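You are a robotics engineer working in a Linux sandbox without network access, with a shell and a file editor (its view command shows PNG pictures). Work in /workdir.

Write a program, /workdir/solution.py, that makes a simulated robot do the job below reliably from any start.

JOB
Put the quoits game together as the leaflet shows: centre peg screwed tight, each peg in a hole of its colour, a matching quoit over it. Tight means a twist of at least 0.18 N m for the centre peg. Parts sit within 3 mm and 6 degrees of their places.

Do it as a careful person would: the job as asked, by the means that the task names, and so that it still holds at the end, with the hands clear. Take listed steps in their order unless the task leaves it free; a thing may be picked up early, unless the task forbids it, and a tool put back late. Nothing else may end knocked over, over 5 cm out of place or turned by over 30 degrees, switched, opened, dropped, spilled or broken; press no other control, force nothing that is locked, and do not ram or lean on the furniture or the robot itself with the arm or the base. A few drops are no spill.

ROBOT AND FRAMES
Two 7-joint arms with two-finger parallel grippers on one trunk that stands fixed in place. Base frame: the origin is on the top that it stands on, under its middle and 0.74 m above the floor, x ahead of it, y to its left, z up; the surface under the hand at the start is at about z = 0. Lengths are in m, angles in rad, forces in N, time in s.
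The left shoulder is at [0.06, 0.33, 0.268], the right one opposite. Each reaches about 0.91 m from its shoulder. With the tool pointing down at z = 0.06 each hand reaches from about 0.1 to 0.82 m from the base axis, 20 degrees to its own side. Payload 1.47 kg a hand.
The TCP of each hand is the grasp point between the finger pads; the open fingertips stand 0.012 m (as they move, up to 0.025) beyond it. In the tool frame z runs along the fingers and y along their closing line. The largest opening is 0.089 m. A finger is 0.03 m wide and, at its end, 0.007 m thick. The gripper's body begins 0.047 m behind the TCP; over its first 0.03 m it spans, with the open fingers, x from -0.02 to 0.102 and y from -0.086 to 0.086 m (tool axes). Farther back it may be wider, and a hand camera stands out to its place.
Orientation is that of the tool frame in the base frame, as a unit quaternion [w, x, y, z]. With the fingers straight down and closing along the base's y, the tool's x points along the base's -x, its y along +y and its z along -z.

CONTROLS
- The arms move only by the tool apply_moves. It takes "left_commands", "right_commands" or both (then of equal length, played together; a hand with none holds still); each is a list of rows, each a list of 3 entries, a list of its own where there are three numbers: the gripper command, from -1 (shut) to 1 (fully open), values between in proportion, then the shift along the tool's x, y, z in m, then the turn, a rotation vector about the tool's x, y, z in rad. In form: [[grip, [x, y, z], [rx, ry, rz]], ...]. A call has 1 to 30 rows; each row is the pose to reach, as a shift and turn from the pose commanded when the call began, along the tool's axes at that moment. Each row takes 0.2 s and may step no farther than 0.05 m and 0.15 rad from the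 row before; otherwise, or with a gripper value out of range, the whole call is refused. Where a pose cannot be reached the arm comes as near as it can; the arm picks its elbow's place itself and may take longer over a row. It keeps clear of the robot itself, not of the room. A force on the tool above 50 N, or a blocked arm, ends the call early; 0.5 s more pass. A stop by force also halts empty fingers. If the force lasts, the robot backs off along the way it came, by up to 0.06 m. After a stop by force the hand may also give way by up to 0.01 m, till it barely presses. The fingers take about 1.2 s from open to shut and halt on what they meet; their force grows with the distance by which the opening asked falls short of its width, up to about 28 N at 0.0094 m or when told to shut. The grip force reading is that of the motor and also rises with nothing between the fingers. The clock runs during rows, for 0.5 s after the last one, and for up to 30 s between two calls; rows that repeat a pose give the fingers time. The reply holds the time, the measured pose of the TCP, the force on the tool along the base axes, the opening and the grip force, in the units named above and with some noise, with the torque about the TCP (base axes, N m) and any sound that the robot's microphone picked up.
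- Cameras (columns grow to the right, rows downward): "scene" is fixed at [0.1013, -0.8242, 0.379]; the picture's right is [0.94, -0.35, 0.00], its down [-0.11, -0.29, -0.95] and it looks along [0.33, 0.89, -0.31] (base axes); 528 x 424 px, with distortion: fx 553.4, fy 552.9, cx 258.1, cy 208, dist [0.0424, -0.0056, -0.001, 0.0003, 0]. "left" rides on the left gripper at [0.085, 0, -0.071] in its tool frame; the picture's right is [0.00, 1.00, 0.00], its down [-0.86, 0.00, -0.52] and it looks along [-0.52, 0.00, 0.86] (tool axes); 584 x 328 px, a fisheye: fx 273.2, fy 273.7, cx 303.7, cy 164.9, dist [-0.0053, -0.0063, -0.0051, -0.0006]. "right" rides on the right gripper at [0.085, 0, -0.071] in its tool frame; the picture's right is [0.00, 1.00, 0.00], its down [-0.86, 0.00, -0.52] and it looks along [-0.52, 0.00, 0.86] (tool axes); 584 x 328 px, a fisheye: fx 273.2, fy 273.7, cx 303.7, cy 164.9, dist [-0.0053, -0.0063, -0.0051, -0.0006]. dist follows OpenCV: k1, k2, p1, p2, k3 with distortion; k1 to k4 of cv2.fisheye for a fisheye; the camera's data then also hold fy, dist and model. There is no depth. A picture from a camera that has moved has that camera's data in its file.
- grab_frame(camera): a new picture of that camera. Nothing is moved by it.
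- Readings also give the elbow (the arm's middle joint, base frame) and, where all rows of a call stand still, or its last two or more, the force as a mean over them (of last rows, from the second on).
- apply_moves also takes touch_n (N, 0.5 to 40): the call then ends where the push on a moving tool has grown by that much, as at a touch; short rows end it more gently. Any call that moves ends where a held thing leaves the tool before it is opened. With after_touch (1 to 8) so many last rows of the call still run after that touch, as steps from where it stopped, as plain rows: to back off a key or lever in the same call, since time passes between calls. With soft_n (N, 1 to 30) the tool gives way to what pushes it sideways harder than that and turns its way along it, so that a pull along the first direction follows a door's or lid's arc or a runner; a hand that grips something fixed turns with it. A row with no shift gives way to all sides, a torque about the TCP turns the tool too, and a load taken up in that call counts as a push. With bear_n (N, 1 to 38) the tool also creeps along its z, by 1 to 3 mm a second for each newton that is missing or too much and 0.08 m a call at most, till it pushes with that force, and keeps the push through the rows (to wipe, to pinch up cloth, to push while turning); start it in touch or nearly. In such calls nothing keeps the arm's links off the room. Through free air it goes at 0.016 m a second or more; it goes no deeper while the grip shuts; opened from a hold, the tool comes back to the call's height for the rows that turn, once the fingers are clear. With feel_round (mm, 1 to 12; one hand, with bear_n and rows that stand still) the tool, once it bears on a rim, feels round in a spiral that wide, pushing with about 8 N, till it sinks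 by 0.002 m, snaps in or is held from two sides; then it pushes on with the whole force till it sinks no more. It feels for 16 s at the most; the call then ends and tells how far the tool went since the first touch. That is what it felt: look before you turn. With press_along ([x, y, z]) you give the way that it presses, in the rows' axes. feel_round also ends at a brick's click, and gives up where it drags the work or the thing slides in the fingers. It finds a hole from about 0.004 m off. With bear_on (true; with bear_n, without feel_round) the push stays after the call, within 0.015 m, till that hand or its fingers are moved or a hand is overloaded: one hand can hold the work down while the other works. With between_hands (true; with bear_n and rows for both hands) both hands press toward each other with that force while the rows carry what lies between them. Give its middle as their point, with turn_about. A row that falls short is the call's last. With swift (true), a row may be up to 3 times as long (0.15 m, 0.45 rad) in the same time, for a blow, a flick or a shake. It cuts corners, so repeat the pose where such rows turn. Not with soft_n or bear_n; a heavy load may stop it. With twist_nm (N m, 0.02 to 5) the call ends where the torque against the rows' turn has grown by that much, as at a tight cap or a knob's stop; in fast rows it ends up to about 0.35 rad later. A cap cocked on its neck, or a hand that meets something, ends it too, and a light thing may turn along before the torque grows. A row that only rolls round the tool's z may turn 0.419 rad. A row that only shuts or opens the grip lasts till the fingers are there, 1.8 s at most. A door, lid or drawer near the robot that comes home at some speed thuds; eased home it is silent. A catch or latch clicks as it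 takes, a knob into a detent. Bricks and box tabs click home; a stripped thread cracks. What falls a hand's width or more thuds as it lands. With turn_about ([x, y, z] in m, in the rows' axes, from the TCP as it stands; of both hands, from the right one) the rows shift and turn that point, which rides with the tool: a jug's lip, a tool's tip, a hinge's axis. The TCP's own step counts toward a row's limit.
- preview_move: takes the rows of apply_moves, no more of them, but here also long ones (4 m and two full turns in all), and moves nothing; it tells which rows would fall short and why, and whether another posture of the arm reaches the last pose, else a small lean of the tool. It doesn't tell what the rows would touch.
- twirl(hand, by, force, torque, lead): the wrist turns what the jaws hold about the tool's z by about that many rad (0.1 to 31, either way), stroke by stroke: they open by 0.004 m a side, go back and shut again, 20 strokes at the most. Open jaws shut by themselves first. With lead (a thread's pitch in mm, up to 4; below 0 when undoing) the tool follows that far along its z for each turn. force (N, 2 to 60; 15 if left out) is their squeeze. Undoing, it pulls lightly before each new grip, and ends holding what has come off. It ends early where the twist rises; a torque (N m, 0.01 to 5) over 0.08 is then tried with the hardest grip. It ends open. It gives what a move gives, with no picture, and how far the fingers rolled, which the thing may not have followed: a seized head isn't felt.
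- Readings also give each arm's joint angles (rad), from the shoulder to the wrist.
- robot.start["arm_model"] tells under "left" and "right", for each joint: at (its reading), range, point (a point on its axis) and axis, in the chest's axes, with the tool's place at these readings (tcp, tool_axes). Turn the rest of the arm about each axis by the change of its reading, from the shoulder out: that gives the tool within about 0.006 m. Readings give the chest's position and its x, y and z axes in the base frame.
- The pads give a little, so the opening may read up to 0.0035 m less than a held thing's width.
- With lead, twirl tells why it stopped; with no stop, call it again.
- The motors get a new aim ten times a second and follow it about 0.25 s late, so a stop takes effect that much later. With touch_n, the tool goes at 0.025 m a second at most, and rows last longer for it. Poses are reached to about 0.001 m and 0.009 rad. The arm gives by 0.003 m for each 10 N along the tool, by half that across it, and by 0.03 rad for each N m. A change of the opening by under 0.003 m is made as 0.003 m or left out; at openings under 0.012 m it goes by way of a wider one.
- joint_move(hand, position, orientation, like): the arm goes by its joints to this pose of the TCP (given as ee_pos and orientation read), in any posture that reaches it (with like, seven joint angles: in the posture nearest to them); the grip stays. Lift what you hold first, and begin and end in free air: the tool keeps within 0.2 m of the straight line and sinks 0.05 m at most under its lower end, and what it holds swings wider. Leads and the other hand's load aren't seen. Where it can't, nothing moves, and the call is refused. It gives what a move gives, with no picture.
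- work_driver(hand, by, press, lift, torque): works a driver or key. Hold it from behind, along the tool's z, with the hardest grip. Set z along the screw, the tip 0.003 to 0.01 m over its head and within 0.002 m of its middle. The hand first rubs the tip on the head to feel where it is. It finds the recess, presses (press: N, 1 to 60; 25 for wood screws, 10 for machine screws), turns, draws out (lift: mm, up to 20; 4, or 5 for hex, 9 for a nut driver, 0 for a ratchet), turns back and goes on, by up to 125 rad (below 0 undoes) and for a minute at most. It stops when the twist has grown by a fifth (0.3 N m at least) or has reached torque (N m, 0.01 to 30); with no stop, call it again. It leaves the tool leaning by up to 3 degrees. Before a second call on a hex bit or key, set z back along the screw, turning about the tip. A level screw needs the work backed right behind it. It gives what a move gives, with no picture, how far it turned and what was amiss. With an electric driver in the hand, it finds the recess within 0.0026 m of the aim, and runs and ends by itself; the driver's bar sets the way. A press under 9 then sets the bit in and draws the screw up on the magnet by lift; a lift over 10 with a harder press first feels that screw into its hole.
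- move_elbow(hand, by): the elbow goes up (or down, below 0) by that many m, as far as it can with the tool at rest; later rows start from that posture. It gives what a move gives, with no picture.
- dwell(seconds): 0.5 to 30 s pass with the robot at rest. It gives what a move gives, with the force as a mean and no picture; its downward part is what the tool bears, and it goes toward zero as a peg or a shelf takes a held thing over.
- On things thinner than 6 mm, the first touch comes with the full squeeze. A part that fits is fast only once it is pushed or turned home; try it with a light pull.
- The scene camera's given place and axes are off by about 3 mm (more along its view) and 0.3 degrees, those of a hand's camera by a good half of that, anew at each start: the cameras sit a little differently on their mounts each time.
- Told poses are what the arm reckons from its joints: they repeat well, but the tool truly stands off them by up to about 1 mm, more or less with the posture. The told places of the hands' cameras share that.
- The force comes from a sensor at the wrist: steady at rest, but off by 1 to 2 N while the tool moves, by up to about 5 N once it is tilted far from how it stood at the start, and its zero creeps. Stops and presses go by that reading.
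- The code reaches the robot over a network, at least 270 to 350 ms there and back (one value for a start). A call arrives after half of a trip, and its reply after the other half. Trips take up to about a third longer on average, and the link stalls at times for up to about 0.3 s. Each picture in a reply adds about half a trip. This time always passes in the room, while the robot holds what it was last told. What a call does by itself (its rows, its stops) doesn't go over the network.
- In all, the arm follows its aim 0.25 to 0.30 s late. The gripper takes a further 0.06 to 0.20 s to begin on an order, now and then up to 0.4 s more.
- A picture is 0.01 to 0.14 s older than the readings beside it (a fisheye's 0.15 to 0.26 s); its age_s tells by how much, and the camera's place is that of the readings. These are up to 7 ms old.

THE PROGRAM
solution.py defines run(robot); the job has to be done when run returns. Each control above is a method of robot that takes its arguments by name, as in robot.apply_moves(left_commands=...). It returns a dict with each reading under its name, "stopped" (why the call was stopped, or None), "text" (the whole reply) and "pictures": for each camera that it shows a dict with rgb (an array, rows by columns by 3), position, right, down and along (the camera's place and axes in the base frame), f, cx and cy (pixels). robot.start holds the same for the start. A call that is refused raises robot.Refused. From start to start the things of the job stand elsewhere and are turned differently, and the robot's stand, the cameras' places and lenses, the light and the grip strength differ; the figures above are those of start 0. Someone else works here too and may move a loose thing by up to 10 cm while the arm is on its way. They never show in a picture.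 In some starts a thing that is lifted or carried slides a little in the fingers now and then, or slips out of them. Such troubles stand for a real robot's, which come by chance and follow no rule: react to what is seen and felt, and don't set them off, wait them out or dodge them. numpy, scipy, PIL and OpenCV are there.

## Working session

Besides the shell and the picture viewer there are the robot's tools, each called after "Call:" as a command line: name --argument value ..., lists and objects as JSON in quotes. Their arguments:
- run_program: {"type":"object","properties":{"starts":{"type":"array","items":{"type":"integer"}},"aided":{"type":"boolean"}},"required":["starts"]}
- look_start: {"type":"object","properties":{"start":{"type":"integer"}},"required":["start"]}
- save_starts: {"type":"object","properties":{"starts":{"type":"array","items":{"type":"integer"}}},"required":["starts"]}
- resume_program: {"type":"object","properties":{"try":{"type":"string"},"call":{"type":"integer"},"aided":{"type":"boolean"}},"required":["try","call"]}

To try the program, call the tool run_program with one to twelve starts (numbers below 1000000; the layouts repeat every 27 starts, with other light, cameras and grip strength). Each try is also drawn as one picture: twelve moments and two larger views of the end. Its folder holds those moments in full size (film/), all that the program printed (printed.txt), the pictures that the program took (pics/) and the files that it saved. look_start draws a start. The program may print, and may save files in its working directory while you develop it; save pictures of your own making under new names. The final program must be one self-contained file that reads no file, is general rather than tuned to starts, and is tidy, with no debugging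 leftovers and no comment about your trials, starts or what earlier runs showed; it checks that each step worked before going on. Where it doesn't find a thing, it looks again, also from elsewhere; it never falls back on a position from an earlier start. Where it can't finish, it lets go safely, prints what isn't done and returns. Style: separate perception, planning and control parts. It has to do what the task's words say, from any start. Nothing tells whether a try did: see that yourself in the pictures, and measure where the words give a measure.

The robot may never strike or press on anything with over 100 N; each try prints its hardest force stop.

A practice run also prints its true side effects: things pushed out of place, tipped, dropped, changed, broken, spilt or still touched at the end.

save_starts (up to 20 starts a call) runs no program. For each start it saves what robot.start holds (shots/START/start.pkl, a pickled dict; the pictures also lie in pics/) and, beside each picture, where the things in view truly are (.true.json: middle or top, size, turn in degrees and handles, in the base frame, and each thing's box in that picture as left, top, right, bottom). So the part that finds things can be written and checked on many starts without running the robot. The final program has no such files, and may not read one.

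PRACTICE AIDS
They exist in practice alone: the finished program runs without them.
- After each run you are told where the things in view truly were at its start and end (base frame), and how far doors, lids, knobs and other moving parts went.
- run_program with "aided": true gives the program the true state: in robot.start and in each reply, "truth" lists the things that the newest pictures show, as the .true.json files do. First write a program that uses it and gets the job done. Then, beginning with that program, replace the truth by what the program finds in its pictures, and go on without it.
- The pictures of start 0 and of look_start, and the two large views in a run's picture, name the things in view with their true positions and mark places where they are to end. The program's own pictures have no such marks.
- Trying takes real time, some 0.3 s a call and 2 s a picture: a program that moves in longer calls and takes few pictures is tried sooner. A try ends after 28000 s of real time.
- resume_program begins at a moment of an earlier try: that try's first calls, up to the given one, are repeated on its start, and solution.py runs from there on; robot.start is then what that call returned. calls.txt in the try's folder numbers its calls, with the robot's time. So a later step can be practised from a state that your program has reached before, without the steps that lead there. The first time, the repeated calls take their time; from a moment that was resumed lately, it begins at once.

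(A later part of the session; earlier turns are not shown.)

View /workdir/tmp/a.jpg

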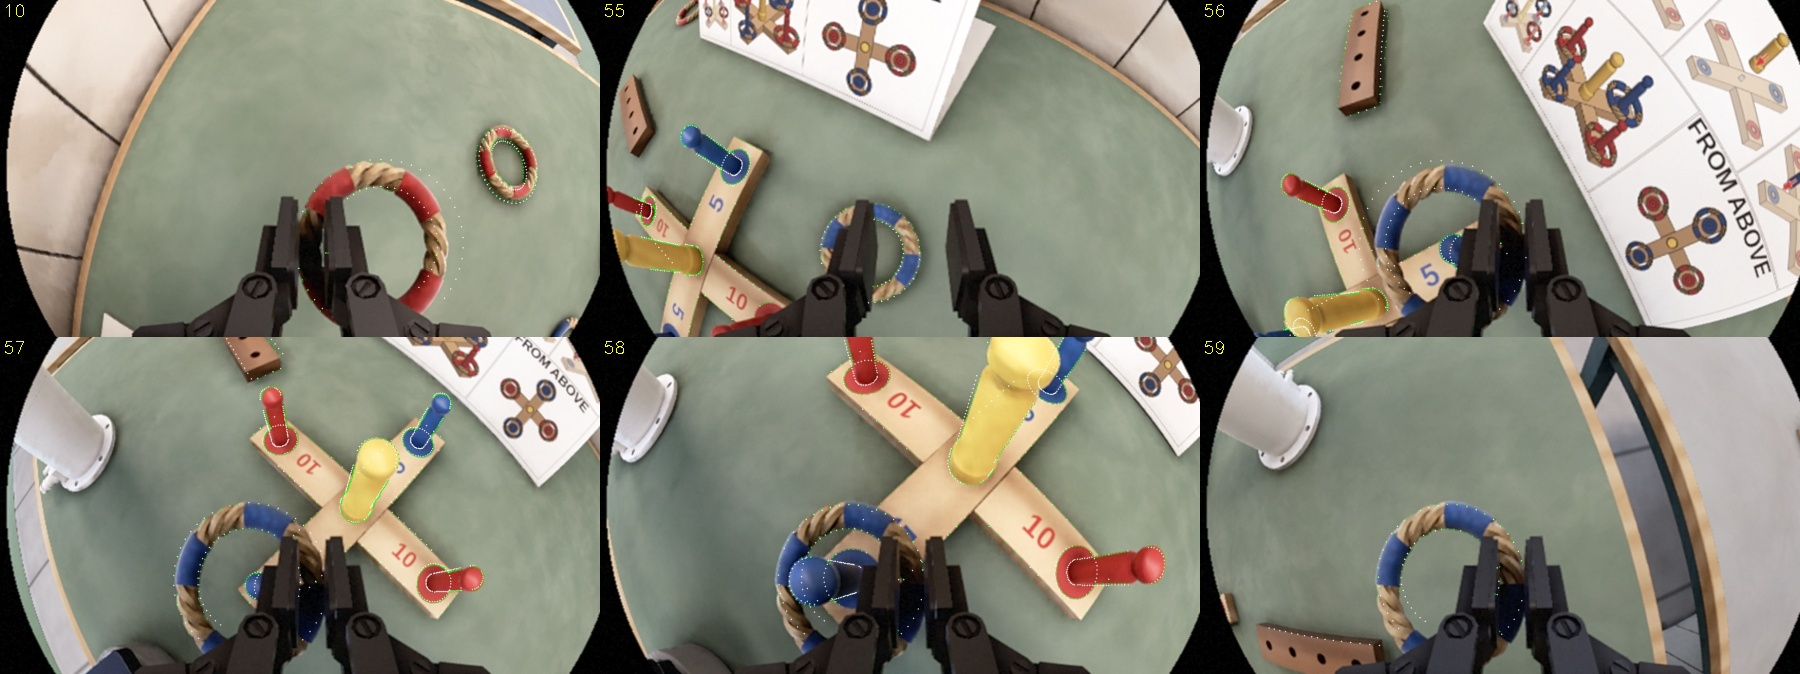

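```bash
cd /workdir; ls; wc -l src/*; cat build.sh; ls runs | tail -20
```

```text
build.sh
pics
runs
shots
solution.py
src
start0
tmp
   104 src/00_head.py
   170 src/10_arm.py
   193 src/20_parts.py
   151 src/30_view.py
   168 src/40_search.py
   216 src/50_edges.py
   171 src/55_scene.py
   397 src/60_plan.py
   135 src/70_site.py
   117 src/80_body.py
   314 src/85_work.py
   194 src/90_job.py
  2330 total
#!/bin/bash
# concatenates the modules; "./build.sh dev" appends the practice harness
cd /workdir
python3 - "$@" <<'P'
import sys,glob
parts=[open(f).read().strip('\n') for f in sorted(glob.glob('src/[0-9]*.py'))]
text='\n\n\n'.join(parts)+'\n'
open('tmp/sol.py','w').write(text)
if len(sys.argv)>1:
    for extra in sys.argv[1:]:
        if extra!='final': text+='\n\n'+open(f'tmp/{extra}.py').read()
    open('solution.py','w').write(text)
P
006_start0
007_start0
008_start0
009_start0
010_start11
010_start15
010_start16
010_start20
010_start21
010_start23
010_start3
010_start5
010_start7
010_start8
011_start0
012_start21
013_start16
013_start2
013_start21
013_start9
```

```bash
cd /workdir; cat src/00_head.py src/10_arm.py src/20_parts.py src/30_view.py
```

```text
"""Assembles the quoits game with two arms and their hand cameras.

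The file has four parts:
  MODELS      sizes of the game's parts, and the arms' kinematics and shapes
  PERCEPTION  colours, search for the parts and the room, exact poses from edges
  PLANNING    clearances, postures, paths, grasps and the place to build on
  CONTROL     moves, checked steps and the order of the job

Lengths are in m, angles in rad, forces in N. A pose is a 4 x 4 matrix, in the
base frame unless its name says otherwise.
"""
import copy
from dataclasses import dataclass, field, replace

import cv2
import numpy as np
from scipy import ndimage
from scipy.sparse import csgraph
from scipy.spatial.transform import Rotation

HANDS = ("left", "right")
UP = np.array([0.0, 0.0, 1.0])


class Trouble(Exception):
    """A step could not be done, or did not work."""


class NoWay(Trouble):
    """An arm has no free way to where it should go."""


# =============================================================================
# MODELS
# =============================================================================

def wrap(angle, period=2 * np.pi):
    return (angle + period / 2) % period - period / 2


def unit(vector):
    return vector / (np.linalg.norm(vector, axis=-1, keepdims=True) + 1e-12)


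def shift(x=0.0, y=0.0, z=0.0):
    pose = np.eye(4)
    pose[:3, 3] = x, y, z
    return pose


def turn(x=0.0, y=0.0, z=0.0):
    pose = np.eye(4)
    pose[:3, :3] = Rotation.from_rotvec([x, y, z]).as_matrix()
    return pose


def flat_pose(x, y, yaw=0.0, z=0.0):
    return shift(x, y, z) @ turn(z=yaw)


def inverse(pose):
    return np.linalg.inv(pose)


def carry(pose, points):
    """Points given in a pose's frame, in the frame that the pose is given in."""
    return np.asarray(points, float) @ pose[:3, :3].T + pose[:3, 3]


def rotvec(pose):
    return Rotation.from_matrix(pose[..., :3, :3]).as_rotvec()


def heading(pose):
    return np.arctan2(pose[1, 0], pose[0, 0])


def lean(pose):
    """Angle between a pose's z and the vertical."""
    return np.arccos(np.clip(pose[2, 2], -1, 1))


def apart(pose, other):
    """Distance between two poses, seen from above."""
    return np.hypot(*(pose[:2, 3] - other[:2, 3]))


def circle(radius, z=0.0, count=24, x=0.0):
    angles = np.arange(count) * 2 * np.pi / count
    return np.c_[x + radius * np.cos(angles), radius * np.sin(angles), np.full(count, z)]


def lattice(xs, ys, zs):
    return np.stack(np.meshgrid(xs, ys, zs, indexing="ij"), -1).reshape(-1, 3).astype(float)


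def balls(points, radius):
    """Spheres as rows of x, y, z and radius."""
    points = np.atleast_2d(points)
    return np.c_[points, np.full(len(points), radius)]


def moved_balls(pose, spheres):
    return np.c_[carry(pose, spheres[:, :3]), spheres[:, 3]]
# ---- The robot --------------------------------------------------------------

FULL_GAP = 0.0887
TOOL_DOWN = np.diag([1.0, -1.0, -1.0, 1.0])
EYE = np.array([0.085, 0.0, -0.071])  # the hand camera, in the tool frame
GAZE = np.array([-0.36, 0.0, 0.93])  # a way in which it sees past the fingertips
JOINT_AXES = np.array([[0, 0, 1], [0, 1, 0]] * 3 + [[0, 0, 1]], float)
# Capsules round the right arm's links (the left arm is its mirror image), with all joints
# at zero and seen from the shoulder: number of joints before the link, two ends, radius.
LINK_CAPSULES = (
    (0, (0, 0, -0.245), (0, 0, -0.12), 0.056),
    (1, (0, 0, -0.08), (0, 0, -0.04), 0.054),
    (1, (0, -0.015, 0), (0, 0.03, 0), 0.057),
    (2, (0, 0.08, -0.005), (0, 0.08, 0.12), 0.054),
    (2, (0, 0.04, 0.115), (0, 0, 0.115), 0.054),
    (2, (0, 0, 0.155), (0, 0, 0.195), 0.05),
    (3, (0.02, 0.015, 0.235), (0.0525, 0.035, 0.293), 0.047),
    (3, (0.0525, 0, 0.293), (0.0525, -0.035, 0.293), 0.047),
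    (4, (0.0525, -0.068, 0.293), (-0.025, -0.068, 0.385), 0.046),
    (4, (-0.025, -0.01, 0.385), (-0.025, 0, 0.49), 0.045),
    (5, (-0.025, -0.015, 0.525), (-0.025, -0.06, 0.58), 0.038),
    (5, (-0.025, -0.055, 0.615), (-0.025, -0.05, 0.64), 0.042),
    (6, (-0.025, 0.022, 0.6355), (-0.065, 0, 0.6355), 0.046),
    (6, (-0.101, 0, 0.63), (-0.101, 0, 0.72), 0.046),
)


def tool_down(yaw, pitch=0.0):
    """Fingers down with the camera toward `yaw`, then tilted so that the camera's side rises."""
    return turn(z=yaw) @ TOOL_DOWN @ turn(y=pitch)


def finger_reach(gap):
    """How far the fingertips stand beyond the TCP; the linkage lengthens as it shuts."""
    return np.sqrt(0.055 ** 2 - (0.0355 - (FULL_GAP - gap) / 2) ** 2) - 0.030


def hand_balls(gap):
    """Spheres round the gripper at this opening, in the tool frame."""
    pad, tip = gap / 2, finger_reach(gap)
    knuckle = np.array([0, pad + 0.012, tip - 0.042])
    joint = np.array([0, pad + 0.046, tip - 0.068])
    finger = np.vstack([
        balls(lattice([-0.012, -0.004, 0.004, 0.012], [pad + 0.0035], [tip - 0.004]), 0.0045),
        balls(lattice([-0.01, 0, 0.01], [pad + 0.006], [tip - 0.016, tip - 0.03]), 0.007),
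        balls([knuckle, (knuckle + [0, 0.02, -0.055]) / 2], 0.013),
        balls(np.linspace(knuckle, joint, 4)[1:], 0.01),
        balls((joint + [0, 0.04, -0.1]) / 2, 0.012)])
    return np.vstack([
        finger, finger * [1, -1, 1, 1],
        balls(lattice([0], [-0.034, 0, 0.034], [-0.069]), 0.024),
        balls(lattice([0], [-0.02, 0.02], [-0.1, -0.14]), 0.04),
        balls([-0.04, 0, -0.1], 0.026),
        balls([0.055, 0, -0.11], 0.024),
        balls([0.093, 0, -0.083], 0.03)])


class Arm:
    """Kinematics and shape of one arm; all methods work on stacks of postures."""

    def __init__(self, start, hand):
        model = start["arm_model"][hand]
        chest = np.eye(4)
        chest[:3, :3], chest[:3, 3] = np.transpose(start["chest axes"]), start["chest position"]
        self.limits = np.array(model["range"])
        points, axes, undo = [], [], chest
        for point, axis, angle in zip(model["point"], model["axis"], model["at"]):
            axis = unit(np.array(axis))
            points.append(carry(undo, point))
            axes.append(undo[:3, :3] @ axis)
            undo = undo @ shift(*point) @ turn(*(-angle * axis)) @ inverse(shift(*point))
        tool = shift(*model["tcp"])
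        tool[:3, :3] = Rotation.from_matrix(np.transpose(model["tool_axes"])).as_matrix()
        self.points, self.axes, self.rest_tool = np.array(points), np.array(axes), undo @ tool
        self.signs = np.sign(np.sum(self.axes * JOINT_AXES, axis=1))
        self.shoulder = np.r_[self.points[0, :2], self.points[1, 2]]
        in_plane = np.array([1.0, 0.0, 1.0])
        self.upper_arm = (self.points[3] - self.shoulder) * in_plane
        self.forearm = (self.points[5] - self.points[3]) * in_plane
        self.wrist_to_tcp = (self.rest_tool[:3, 3] - self.points[5]) * in_plane
        self.cross = np.array([np.cross(np.eye(3), axis) for axis in self.axes])
        links, spheres, mirror = [], [], [1, -np.sign(self.shoulder[1]), 1]
        for link, a, b, radius in LINK_CAPSULES:
            count = int(np.linalg.norm(np.subtract(a, b)) / 0.045) + 2
            links += [link] * count
            spheres.append(balls(np.linspace(a, b, count) * mirror + self.shoulder, radius))
        self.ball_link, self.link_balls = np.array(links), np.vstack(spheres)

    def frames(self, postures):
        """Motion of the base and of each link away from the zero posture."""
        angles = np.atleast_2d(postures)[..., None, None]
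        steps = np.zeros((len(angles), 7, 4, 4))
        steps[..., :3, :3] = np.eye(3) + np.sin(angles) * self.cross + (1 - np.cos(angles)) * (self.cross @ self.cross)
        steps[..., :3, 3] = self.points - (steps[..., :3, :3] @ self.points[..., None])[..., 0]
        steps[..., 3, 3] = 1
        frames = np.tile(np.eye(4), (len(angles), 8, 1, 1))
        for joint in range(7):
            frames[:, joint + 1] = frames[:, joint] @ steps[:, joint]
        return frames

    def tool(self, postures):
        return self.frames(postures)[:, 7] @ self.rest_tool

    def spheres(self, postures, tool_balls):
        """Centres and radii of the links' spheres, followed by those that ride on the tool."""
        frames = self.frames(postures)
        links, tool = frames[:, self.ball_link], frames[:, 7] @ self.rest_tool
        on_links = (links[..., :3, :3] @ self.link_balls[:, :3, None])[..., 0] + links[..., :3, 3]
        on_tool = tool_balls[:, :3] @ tool[:, :3, :3].transpose(0, 2, 1) + tool[:, None, :3, 3]
        return np.concatenate([on_links, on_tool], axis=1), np.r_[self.link_balls[:, 3], tool_balls[:, 3]]

    def follow(self, postures, targets, rounds=12):
        """Postures at the target poses with the least joint motion, and what is still missing."""
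        postures = np.array(np.atleast_2d(postures), float)
        for _ in range(rounds):
            frames = self.frames(postures)
            tool = frames[:, 7] @ self.rest_tool
            error = np.hstack([targets[..., :3, 3] - tool[:, :3, 3],
                               0.3 * rotvec(targets[..., :3, :3] @ tool[:, :3, :3].transpose(0, 2, 1))])
            if np.abs(error).max() < 2e-4:
                break
            axes = (frames[:, :7, :3, :3] @ self.axes[..., None])[..., 0]
            points = (frames[:, :7, :3, :3] @ self.points[..., None])[..., 0] + frames[:, :7, :3, 3]
            jacobian = np.concatenate([np.cross(axes, tool[:, None, :3, 3] - points), 0.3 * axes], axis=2)
            normal = jacobian.transpose(0, 2, 1) @ jacobian + 1e-4 * np.eye(6)
            step = (jacobian @ np.linalg.solve(normal, error[..., None]))[..., 0]
            postures += step * np.minimum(1, 0.25 / (np.abs(step).max(axis=1, keepdims=True) + 1e-9))
        return postures, np.linalg.norm(error, axis=1)

    def _reach_wrist(self, poses, twist, roll):
        """Joints 1, 2 and 4 for given joints 3 and 7, and by how much the wrist's axes then fail to meet."""
        axes = poses[..., :3, :3] @ self.rest_tool[:3, :3].T
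        cos, sin = np.cos(roll)[..., None], np.sin(roll)[..., None]
        x6, y6 = axes[..., 0] * cos - axes[..., 1] * sin, axes[..., 0] * sin + axes[..., 1] * cos
        wrist = poses[..., :3, 3] - self.shoulder - x6 * self.wrist_to_tcp[0] - axes[..., 2] * self.wrist_to_tcp[2]
        (ux, _, uz), (fx, _, fz) = self.upper_arm, self.forearm
        upper, fore = np.hypot(ux, uz), np.hypot(fx, fz)
        bend = (np.sum(wrist ** 2, axis=-1) - upper ** 2 - fore ** 2) / (2 * upper * fore)
        q4 = np.arccos(np.clip(bend, -1, 1)) + np.arctan2(ux, uz) - np.arctan2(fx, fz)
        out, high = ux + fx * np.cos(q4) + fz * np.sin(q4), uz - fx * np.sin(q4) + fz * np.cos(q4)
        span = np.hypot(out * np.cos(twist), high)
        polar = np.arccos(np.clip(wrist[..., 2] / span, -1, 1))
        q2 = polar - np.arctan2(out * np.cos(twist), high)
        q1 = np.arctan2(wrist[..., 1], wrist[..., 0]) - np.arctan2(out * np.sin(twist), span * np.sin(polar))
        x, y, z = np.sin(q4) * np.cos(twist), np.sin(q4) * np.sin(twist), np.cos(q4)
        x, z = x * np.cos(q2) + z * np.sin(q2), z * np.cos(q2) - x * np.sin(q2)
        z5 = np.stack([x * np.cos(q1) - y * np.sin(q1), x * np.sin(q1) + y * np.cos(q1), z], axis=-1)
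        return q1, q2, q4, np.sum(z5 * y6, axis=-1)

    def postures(self, poses, twists=(0.0,)):
        """Elbow-up postures that reach the poses, and for each the index of its pose."""
        poses, twists, rolls = np.asarray(poses), np.asarray(twists), np.linspace(-np.pi, np.pi, 37)
        miss = self._reach_wrist(poses[:, None, None], twists[None, :, None], rolls[None, None, :])[3]
        index, which, cell = np.nonzero(miss[..., :-1] * miss[..., 1:] < 0)
        if not len(index):
            return np.zeros((0, 7)), index
        before, after = miss[index, which, cell], miss[index, which, cell + 1]
        roll = rolls[cell] + (rolls[1] - rolls[0]) * before / (before - after)
        q1, q2, q4, _ = self._reach_wrist(poses[index], twists[which], roll)
        found = np.c_[wrap(q1), q2, twists[which], q4, 0 * q1, 0 * q1, roll]
        rest = (self.frames(found * self.signs)[:, 4, :3, :3].transpose(0, 2, 1) @ poses[index, :3, :3]
                @ self.rest_tool[:3, :3].T @ Rotation.from_euler("z", -roll[:, None]).as_matrix())
        found[:, 4], found[:, 5] = np.arctan2(-rest[:, 0, 1], rest[:, 1, 1]), np.arctan2(-rest[:, 2, 0], rest[:, 2, 2])
        found *= self.signs
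        near = np.linalg.norm(self.tool(found)[:, :3, 3] - poses[index, :3, 3], axis=1) < 0.01
        good = near & self.within_limits(found)
        return found[good], index[good]

    def within_limits(self, postures, margin=0.1):
        return np.all((postures > self.limits[:, 0] + margin) & (postures < self.limits[:, 1] - margin), axis=-1)
# ---- The game ---------------------------------------------------------------
# A bar's, a quoit's and the holder's frame lies in the middle of its underside, x along
# its length. A peg's frame lies in its lower end, z toward its head.

BAR = (0.270, 0.045, 0.020)
HOLE_OFFSET, DISC_RADIUS = 0.108, 0.0188
STUD_TOP, STUD_HOLE_RADIUS = 0.032, 0.0045
NOTCH_PLAY = 0.03  # how far the crossed bars can turn against each other
HOLDER = (0.200, 0.050, 0.022)
LEAFLET = (0.420, 0.193, 0.265)
QUOIT_RADIUS, QUOIT_TUBE = 0.036, 0.007
PEG_LENGTH, PEG_RADIUS, TENON_LENGTH, TENON_RADIUS = 0.096, 0.009, 0.015, 0.006
CENTRE_LENGTH, CENTRE_RADIUS, COLLAR_LENGTH, COLLAR_RADIUS = 0.117, 0.013, 0.018, 0.015
PEG_FOOT = HOLDER[2] - TENON_LENGTH


@dataclass
class Solid:
    """A box, or a cylinder about its z, with rounded edges."""
    pose: np.ndarray
    half: tuple
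    rounding: float = 0.0
    cylinder: bool = False

    def distance(self, points):
        local = np.abs((points - self.pose[:3, 3]) @ self.pose[:3, :3])
        if self.cylinder:
            local[..., 0], local[..., 1] = np.hypot(local[..., 0], local[..., 1]), 0
        beyond = np.maximum(local - self.half, 0)
        return np.sqrt(np.einsum("...i,...i", beyond, beyond)) - self.rounding


def block(pose, size):
    return Solid(pose @ shift(z=size[2] / 2), tuple(np.divide(size, 2)))


def post(pose, radius, length):
    return Solid(pose @ shift(z=length / 2), (radius, radius, length / 2), cylinder=True)


@dataclass(eq=False)
class Part:
    kind: str  # "bar", "quoit", "peg", "centre peg" or "holder"
    colour: str
    pose: np.ndarray = field(repr=False)

    @property
    def name(self):
        if self.kind == "bar":
            return "lower bar" if self.colour == "red" else "upper bar"
        return f"{self.colour} {self.kind}" if self.kind in ("quoit", "peg") else self.kind

    @property
    def is_rod(self):
        return self.kind in ("peg", "centre peg")

    @property
    def lying(self):
        return self.is_rod and lean(self.pose) > 0.8

    @property
    def rod(self):
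        """Radius and length of a peg."""
        return (PEG_RADIUS, PEG_LENGTH) if self.kind == "peg" else (CENTRE_RADIUS, CENTRE_LENGTH)

    @property
    def middle(self):
        return carry(self.pose, [0, 0, self.rod[1] / 2 if self.is_rod else 0.01])

    def at(self, pose):
        return Part(self.kind, self.colour, pose)

    def solids(self):
        if self.kind == "bar":
            stud = [post(self.pose, 0.004, STUD_TOP)] if self.colour == "red" else []
            return [block(self.pose, BAR)] + stud
        if self.kind == "holder":
            return [block(self.pose, HOLDER)]
        if self.kind == "quoit":
            return [Solid(self.pose @ shift(z=QUOIT_TUBE), (QUOIT_RADIUS, QUOIT_RADIUS, 0), QUOIT_TUBE, True)]
        return [post(self.pose, *self.rod)]

    def balls(self):
        """Spheres that fill the part, in its own frame."""
        if self.kind == "bar":
            return balls(lattice(np.linspace(-0.126, 0.126, 11), [-0.013, 0.013], [0.01]), 0.01)
        if self.kind == "holder":
            return balls(lattice(np.linspace(-0.09, 0.09, 9), [-0.015, 0.015], [0.011]), 0.011)
        if self.kind == "quoit":
            return balls(circle(QUOIT_RADIUS, QUOIT_TUBE, 24), QUOIT_TUBE)
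        radius, length = self.rod
        return balls(lattice([0], [0], np.linspace(radius, length - radius, 9)), radius)

    def placed_balls(self):
        return moved_balls(self.pose, self.balls())


def lying_pose(part, x=0.0, y=0.0, yaw=0.0):
    """A peg on the table with its middle at x, y and its head toward `yaw`."""
    radius, length = part.rod
    sag = (COLLAR_RADIUS - CENTRE_RADIUS) / 0.09 if part.kind == "centre peg" else 0.0
    return flat_pose(x, y, yaw, radius + sag * length / 2) @ turn(y=np.pi / 2 + sag) @ shift(z=-length / 2)


def nearest_same(part, goal, pose):
    """The pose that looks like `goal` and takes the least turning from `pose`."""
    relative = inverse(goal) @ pose
    yaw = np.arctan2(relative[1, 0] - relative[0, 1], relative[0, 0] + relative[1, 1])
    return goal @ turn(z=yaw - wrap(yaw, np.pi) if part.kind == "bar" else yaw)


@dataclass(eq=False)
class Seat:
    """A place for a part: on a bar, with which it moves, or on the table."""
    name: str
    local: np.ndarray = field(repr=False)
    bar: Part = None
    part: Part = None

    @property
    def pose(self):
        return self.local if self.bar is None else self.bar.pose @ self.local


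def seats_of(lower, upper):
    """The seats of the game, in the leaflet's order. A quoit lies safer a trifle toward the middle."""
    ends = [(bar, side) for bar in (lower, upper) for side in (1, -1)]
    return ([Seat("lower bar", np.eye(4), lower), Seat("upper bar", turn(z=np.pi / 2), lower),
             Seat("centre peg", shift(z=BAR[2]), lower)]
            + [Seat(f"{bar.colour} peg", shift(side * HOLE_OFFSET, 0, BAR[2] - TENON_LENGTH), bar) for bar, side in ends]
            + [Seat(f"{bar.colour} quoit", shift(side * (HOLE_OFFSET - 0.0008), 0, BAR[2]), bar) for bar, side in ends])


def game_parts():
    """All parts of the game, in the order of the seats."""
    kinds = [("bar", "red"), ("bar", "blue"), ("centre peg", "yellow")]
    kinds += [(kind, colour) for kind in ("peg", "quoit") for colour in ("red", "red", "blue", "blue")]
    return [Part(kind, colour, shift(z=PEG_FOOT if kind == "peg" else 0.0)) for kind, colour in kinds]


def finished_game(site):
    """All parts of the game in their places, with the lower bar at this pose."""
    parts = game_parts()
    parts[0].pose = site
    for part, seat in zip(parts, seats_of(*parts[:2])):
        part.pose = seat.pose
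    return parts


def mast_balls():
    return np.vstack([balls([0, 0, 0.02], 0.055), balls(lattice([-0.09, -0.05, 0, 0.05], [0], [0.09]), 0.035),
                      balls(np.linspace([-0.015, 0, 0.1], [-0.19, 0, 1.0], 30), 0.025)])


def mast_solids():
    slope = -0.2
    return [post(shift(), 0.052, 0.045), post(shift(-0.02), 0.04, 0.09),
            block(shift(-0.0175, 0, 0.08), (0.19, 0.06, 0.035)),
            post(shift(-0.015, 0, 0.1) @ turn(y=slope), 0.022, 0.45),
            post(shift(-0.015, 0, 0.1) @ turn(y=slope) @ shift(z=0.42), 0.03, 0.45),
            block(shift(-0.17, 0, 0.88), (0.24, 0.26, 0.25))]


def foot_solids(arm):
    """An arm's flange and its cable plugs."""
    x, y, _ = arm.shoulder
    return [post(shift(x, y), 0.065, 0.012), block(shift(x - 0.07, y), (0.06, 0.05, 0.06))]


@dataclass
class Room:
    """The table, whose frame has its y toward the wall, and the leaflet, which faces away from its y."""
    table: np.ndarray
    half_size: np.ndarray
    leaflet: np.ndarray

    def solids(self):
        width, depth, height = LEAFLET
        face = self.leaflet @ shift(z=height / 2) @ turn(x=np.arctan2(height, depth))
        return [block(self.table @ shift(0, self.half_size[1] + 0.26, -0.5), (6.0, 0.5, 3.0)),
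                Solid(face, (width / 2, np.hypot(depth, height) / 2, 0.002), 0.012),
                block(self.leaflet @ shift(y=depth / 4), (width + 0.02, depth / 2, height / 2)),
                block(self.leaflet, (width + 0.02, depth, 0.005))]

    def inset(self, points):
        """How far points lie inside the table's edge."""
        local = carry(inverse(self.table), points)[..., :2]
        return np.min(self.half_size - np.abs(local), axis=-1)

    def is_open(self, points, inset=0.02):
        """Whether points lie on the table and not under the leaflet."""
        local = np.abs(carry(inverse(self.leaflet), points))
        return (self.inset(points) > inset) & ((local[..., 0] > LEAFLET[0] / 2) | (local[..., 1] > LEAFLET[1] / 2))
# =============================================================================
# PERCEPTION
# =============================================================================

# ---- Pictures ---------------------------------------------------------------

COLOURS = ("red", "blue", "yellow", "wood", "brown", "mat", "pale")


def ramp(value, low, high):
    return np.clip((value - low) / (high - low), 0, 1)


def colour_shares(rgb):
    """How much each pixel has of each of COLOURS. The green mat serves as the white balance."""
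    log = np.log(cv2.GaussianBlur(rgb.astype(np.float32), (0, 0), 0.6) + 8)
    red, blue, light = log[..., 0] - log[..., 1], log[..., 2] - log[..., 1], log.mean(axis=-1)
    green = (red + blue < -0.15) & (red < 0.08) & (blue < 0.1) & (blue > -0.6) & (light > 3.6)
    mat = [np.median(c[green]) for c in (red, blue, light)] if green.mean() > 0.03 else (-0.08, -0.18, 4.7)
    red, blue, light = red - mat[0], blue - mat[1], light - mat[2]
    lit = ramp(light, -2.2, -1.7)
    is_red = ramp(red + np.minimum(blue, 0), 0.55, 0.8)
    is_blue = ramp(blue - 0.5 * np.maximum(red, 0), 0.28, 0.48) * lit
    is_yellow = ramp(-blue - red, -0.02, 0.1) * ramp(-blue, 0.2, 0.3)
    is_wood = ramp(red - blue, 0.12, 0.22) * ramp(red, 0.09, 0.16) * (1 - is_red) * (1 - is_yellow)
    is_brown = is_wood * ramp(red, 0.3, 0.42) * ramp(-light, -0.1, 0.15)
    is_mat = (1 - ramp(np.hypot(red, blue), 0.08, 0.15)) * lit * ramp(-light, -0.6, -0.4)
    is_pale = (1 - ramp(np.hypot(red - 0.12, blue - 0.16), 0.1, 0.2)) * ramp(light, -0.3, 0.1)
    return np.stack([is_red, is_blue, is_yellow, is_wood, is_brown, is_mat, is_pale], axis=-1).astype(np.float32)


def pixels_at(image, uv):
    """Bilinear samples of an image at any array of pixel positions."""
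    flat = uv.reshape(-1, 2).astype(np.float32)
    padded = np.resize(flat, (-(-len(flat) // 1024), 1024, 2))
    image = image.reshape(image.shape[:2] + (-1,))
    values = [cv2.remap(image[..., k:k + 4], padded, None, cv2.INTER_LINEAR).reshape(padded.size // 2, -1)
              for k in range(0, image.shape[2], 4)]
    return np.hstack(values)[:len(flat)].reshape(uv.shape[:-1] + (-1,))


class View:
    """A picture with its camera. `mount` corrects the camera's given pose."""

    def __init__(self, picture, mount=np.eye(4)):
        self.rgb = np.asarray(picture["rgb"], np.float32)
        self.given = shift(*picture["position"])
        axes = np.transpose([picture["right"], picture["down"], picture["along"]])
        self.given[:3, :3] = Rotation.from_matrix(axes).as_matrix()
        self.pose = self.given @ mount
        self.focal = np.array([picture["f"], picture.get("fy", picture["f"])])
        self.centre = np.array([picture["cx"], picture["cy"]])
        self.fisheye = picture.get("model") == "fisheye"
        self.dist = list(picture.get("dist", [0.0] * 5))
        self.shares = colour_shares(self.rgb)
        rows, columns = np.indices(self.rgb.shape[:2])
        self.offsets = (np.stack([columns, rows], axis=-1) - self.centre) / self.focal
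        self.usable = (np.linalg.norm(self.offsets, axis=-1) < 1.0).astype(np.float32)
        self.usable[[0, -1]] = self.usable[:, [0, -1]] = 0

    @property
    def eye(self):
        return self.pose[:3, 3]

    def project(self, points, pose=None):
        pose = self.pose if pose is None else pose
        x, y, z = np.moveaxis((points - pose[:3, 3]) @ pose[:3, :3], -1, 0)
        if self.fisheye:
            k1, k2, k3, k4 = self.dist
            radius = np.hypot(x, y) + 1e-9
            angle = np.minimum(np.arctan2(radius, z), 1.4)
            a2 = angle * angle
            scale = angle * (1 + a2 * (k1 + a2 * (k2 + a2 * (k3 + a2 * k4)))) / radius
            u, v = x * scale, y * scale
        else:
            k1, k2, p1, p2, k3 = self.dist
            z = np.maximum(z, 1e-6)
            x, y = np.clip(x / z, -1.2, 1.2), np.clip(y / z, -1.2, 1.2)
            r2 = x * x + y * y
            scale = 1 + r2 * (k1 + r2 * (k2 + r2 * k3))
            u, v = x * scale + 2 * p1 * x * y + p2 * (r2 + 2 * x * x), y * scale + p1 * (r2 + 2 * y * y) + 2 * p2 * x * y
        return np.stack([u, v], axis=-1) * self.focal + self.centre

    def hide(self, spheres):
        """Marks the pixels that these spheres cover as unusable."""
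        centres, radii = spheres[:, :3], spheres[:, 3]
        offsets = self.offsets[1::3, 1::3]
        size = np.linalg.norm(offsets, axis=-1, keepdims=True)
        angle = size if self.fisheye else np.arctan(size)
        rays = np.concatenate([unit(offsets) * np.sin(angle), np.cos(angle)], axis=-1) @ self.pose[:3, :3].T
        distance = np.linalg.norm(centres - self.eye, axis=1)
        seen = distance > 1.6 * radii
        covered = (rays @ unit(centres[seen] - self.eye).T > np.sqrt(1 - (radii[seen] / distance[seen]) ** 2)).any(axis=-1)
        self.usable = self.usable * (1 - cv2.resize(covered.astype(np.float32), self.usable.shape[::-1]))

    def without(self, parts):
        """The same view with the pixels of these parts left out."""
        view = copy.copy(self)
        if parts:
            view.hide(np.vstack([part.placed_balls() for part in parts]) + [0, 0, 0, 0.003])
        return view

    def sees(self, points):
        return pixels_at(self.usable, self.project(points))[..., 0] > 0.5

    def sample(self, points):
        """Colour shares at points, and a weight that grows with the picture's detail there."""
        uv = self.project(points)
        distance = np.linalg.norm(points - self.eye, axis=-1)
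        detail = (self.eye[2] / distance ** 3) ** 1.5 * (1.0 if self.fisheye else 2.0)
        return pixels_at(self.shares, uv), detail * (pixels_at(self.usable, uv)[..., 0] > 0.5)


def blend(views, points):
    """Weighted mean of what several views show at points, and the summed weight."""
    total, weight = 0.0, 0.0
    for view in views:
        shares, detail = view.sample(points)
        total, weight = total + shares * detail[..., None], weight + detail
    return total / (weight[..., None] + 1e-9), weight


class ColourMap:
    """What several views show on a few level sheets over a square of the table."""
    HEIGHTS = np.array([0.0, 0.01, 0.02, 0.04, 0.065, 0.09, 0.12, 0.15])

    def __init__(self, views, centre, half_size, cell):
        self.views, self.cell = views, cell
        self.xs, self.ys = (np.arange(c - half_size, c + half_size, cell) for c in centre[:2])
        self.sheets = {}

    def sheet(self, index):
        if index not in self.sheets:
            points = lattice(self.xs, self.ys, [self.HEIGHTS[index]]).reshape(len(self.xs), len(self.ys), 3)
            shares, weight = blend(self.views, points)
            self.sheets[index] = np.dstack([shares, weight]).astype(np.float32)
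        return self.sheets[index]

    def sample(self, points):
        level = np.searchsorted((self.HEIGHTS[1:] + self.HEIGHTS[:-1]) / 2, points[..., 2])
        uv = (points[..., [1, 0]] - [self.ys[0], self.xs[0]]) / self.cell
        values = np.zeros(points.shape[:-1] + (len(COLOURS) + 1,), np.float32)
        for index in np.unique(level):
            values[level == index] = pixels_at(self.sheet(index), uv[level == index])
        return values[..., :-1], values[..., -1]

    def places(self, colour, height, least=0.35):
        """Where a sheet shows a colour."""
        sheet = self.sheet(int(np.argmin(np.abs(self.HEIGHTS - height))))
        i, j = np.nonzero(sheet[..., COLOURS.index(colour)] > least)
        return np.c_[self.xs[i], self.ys[j]]
```

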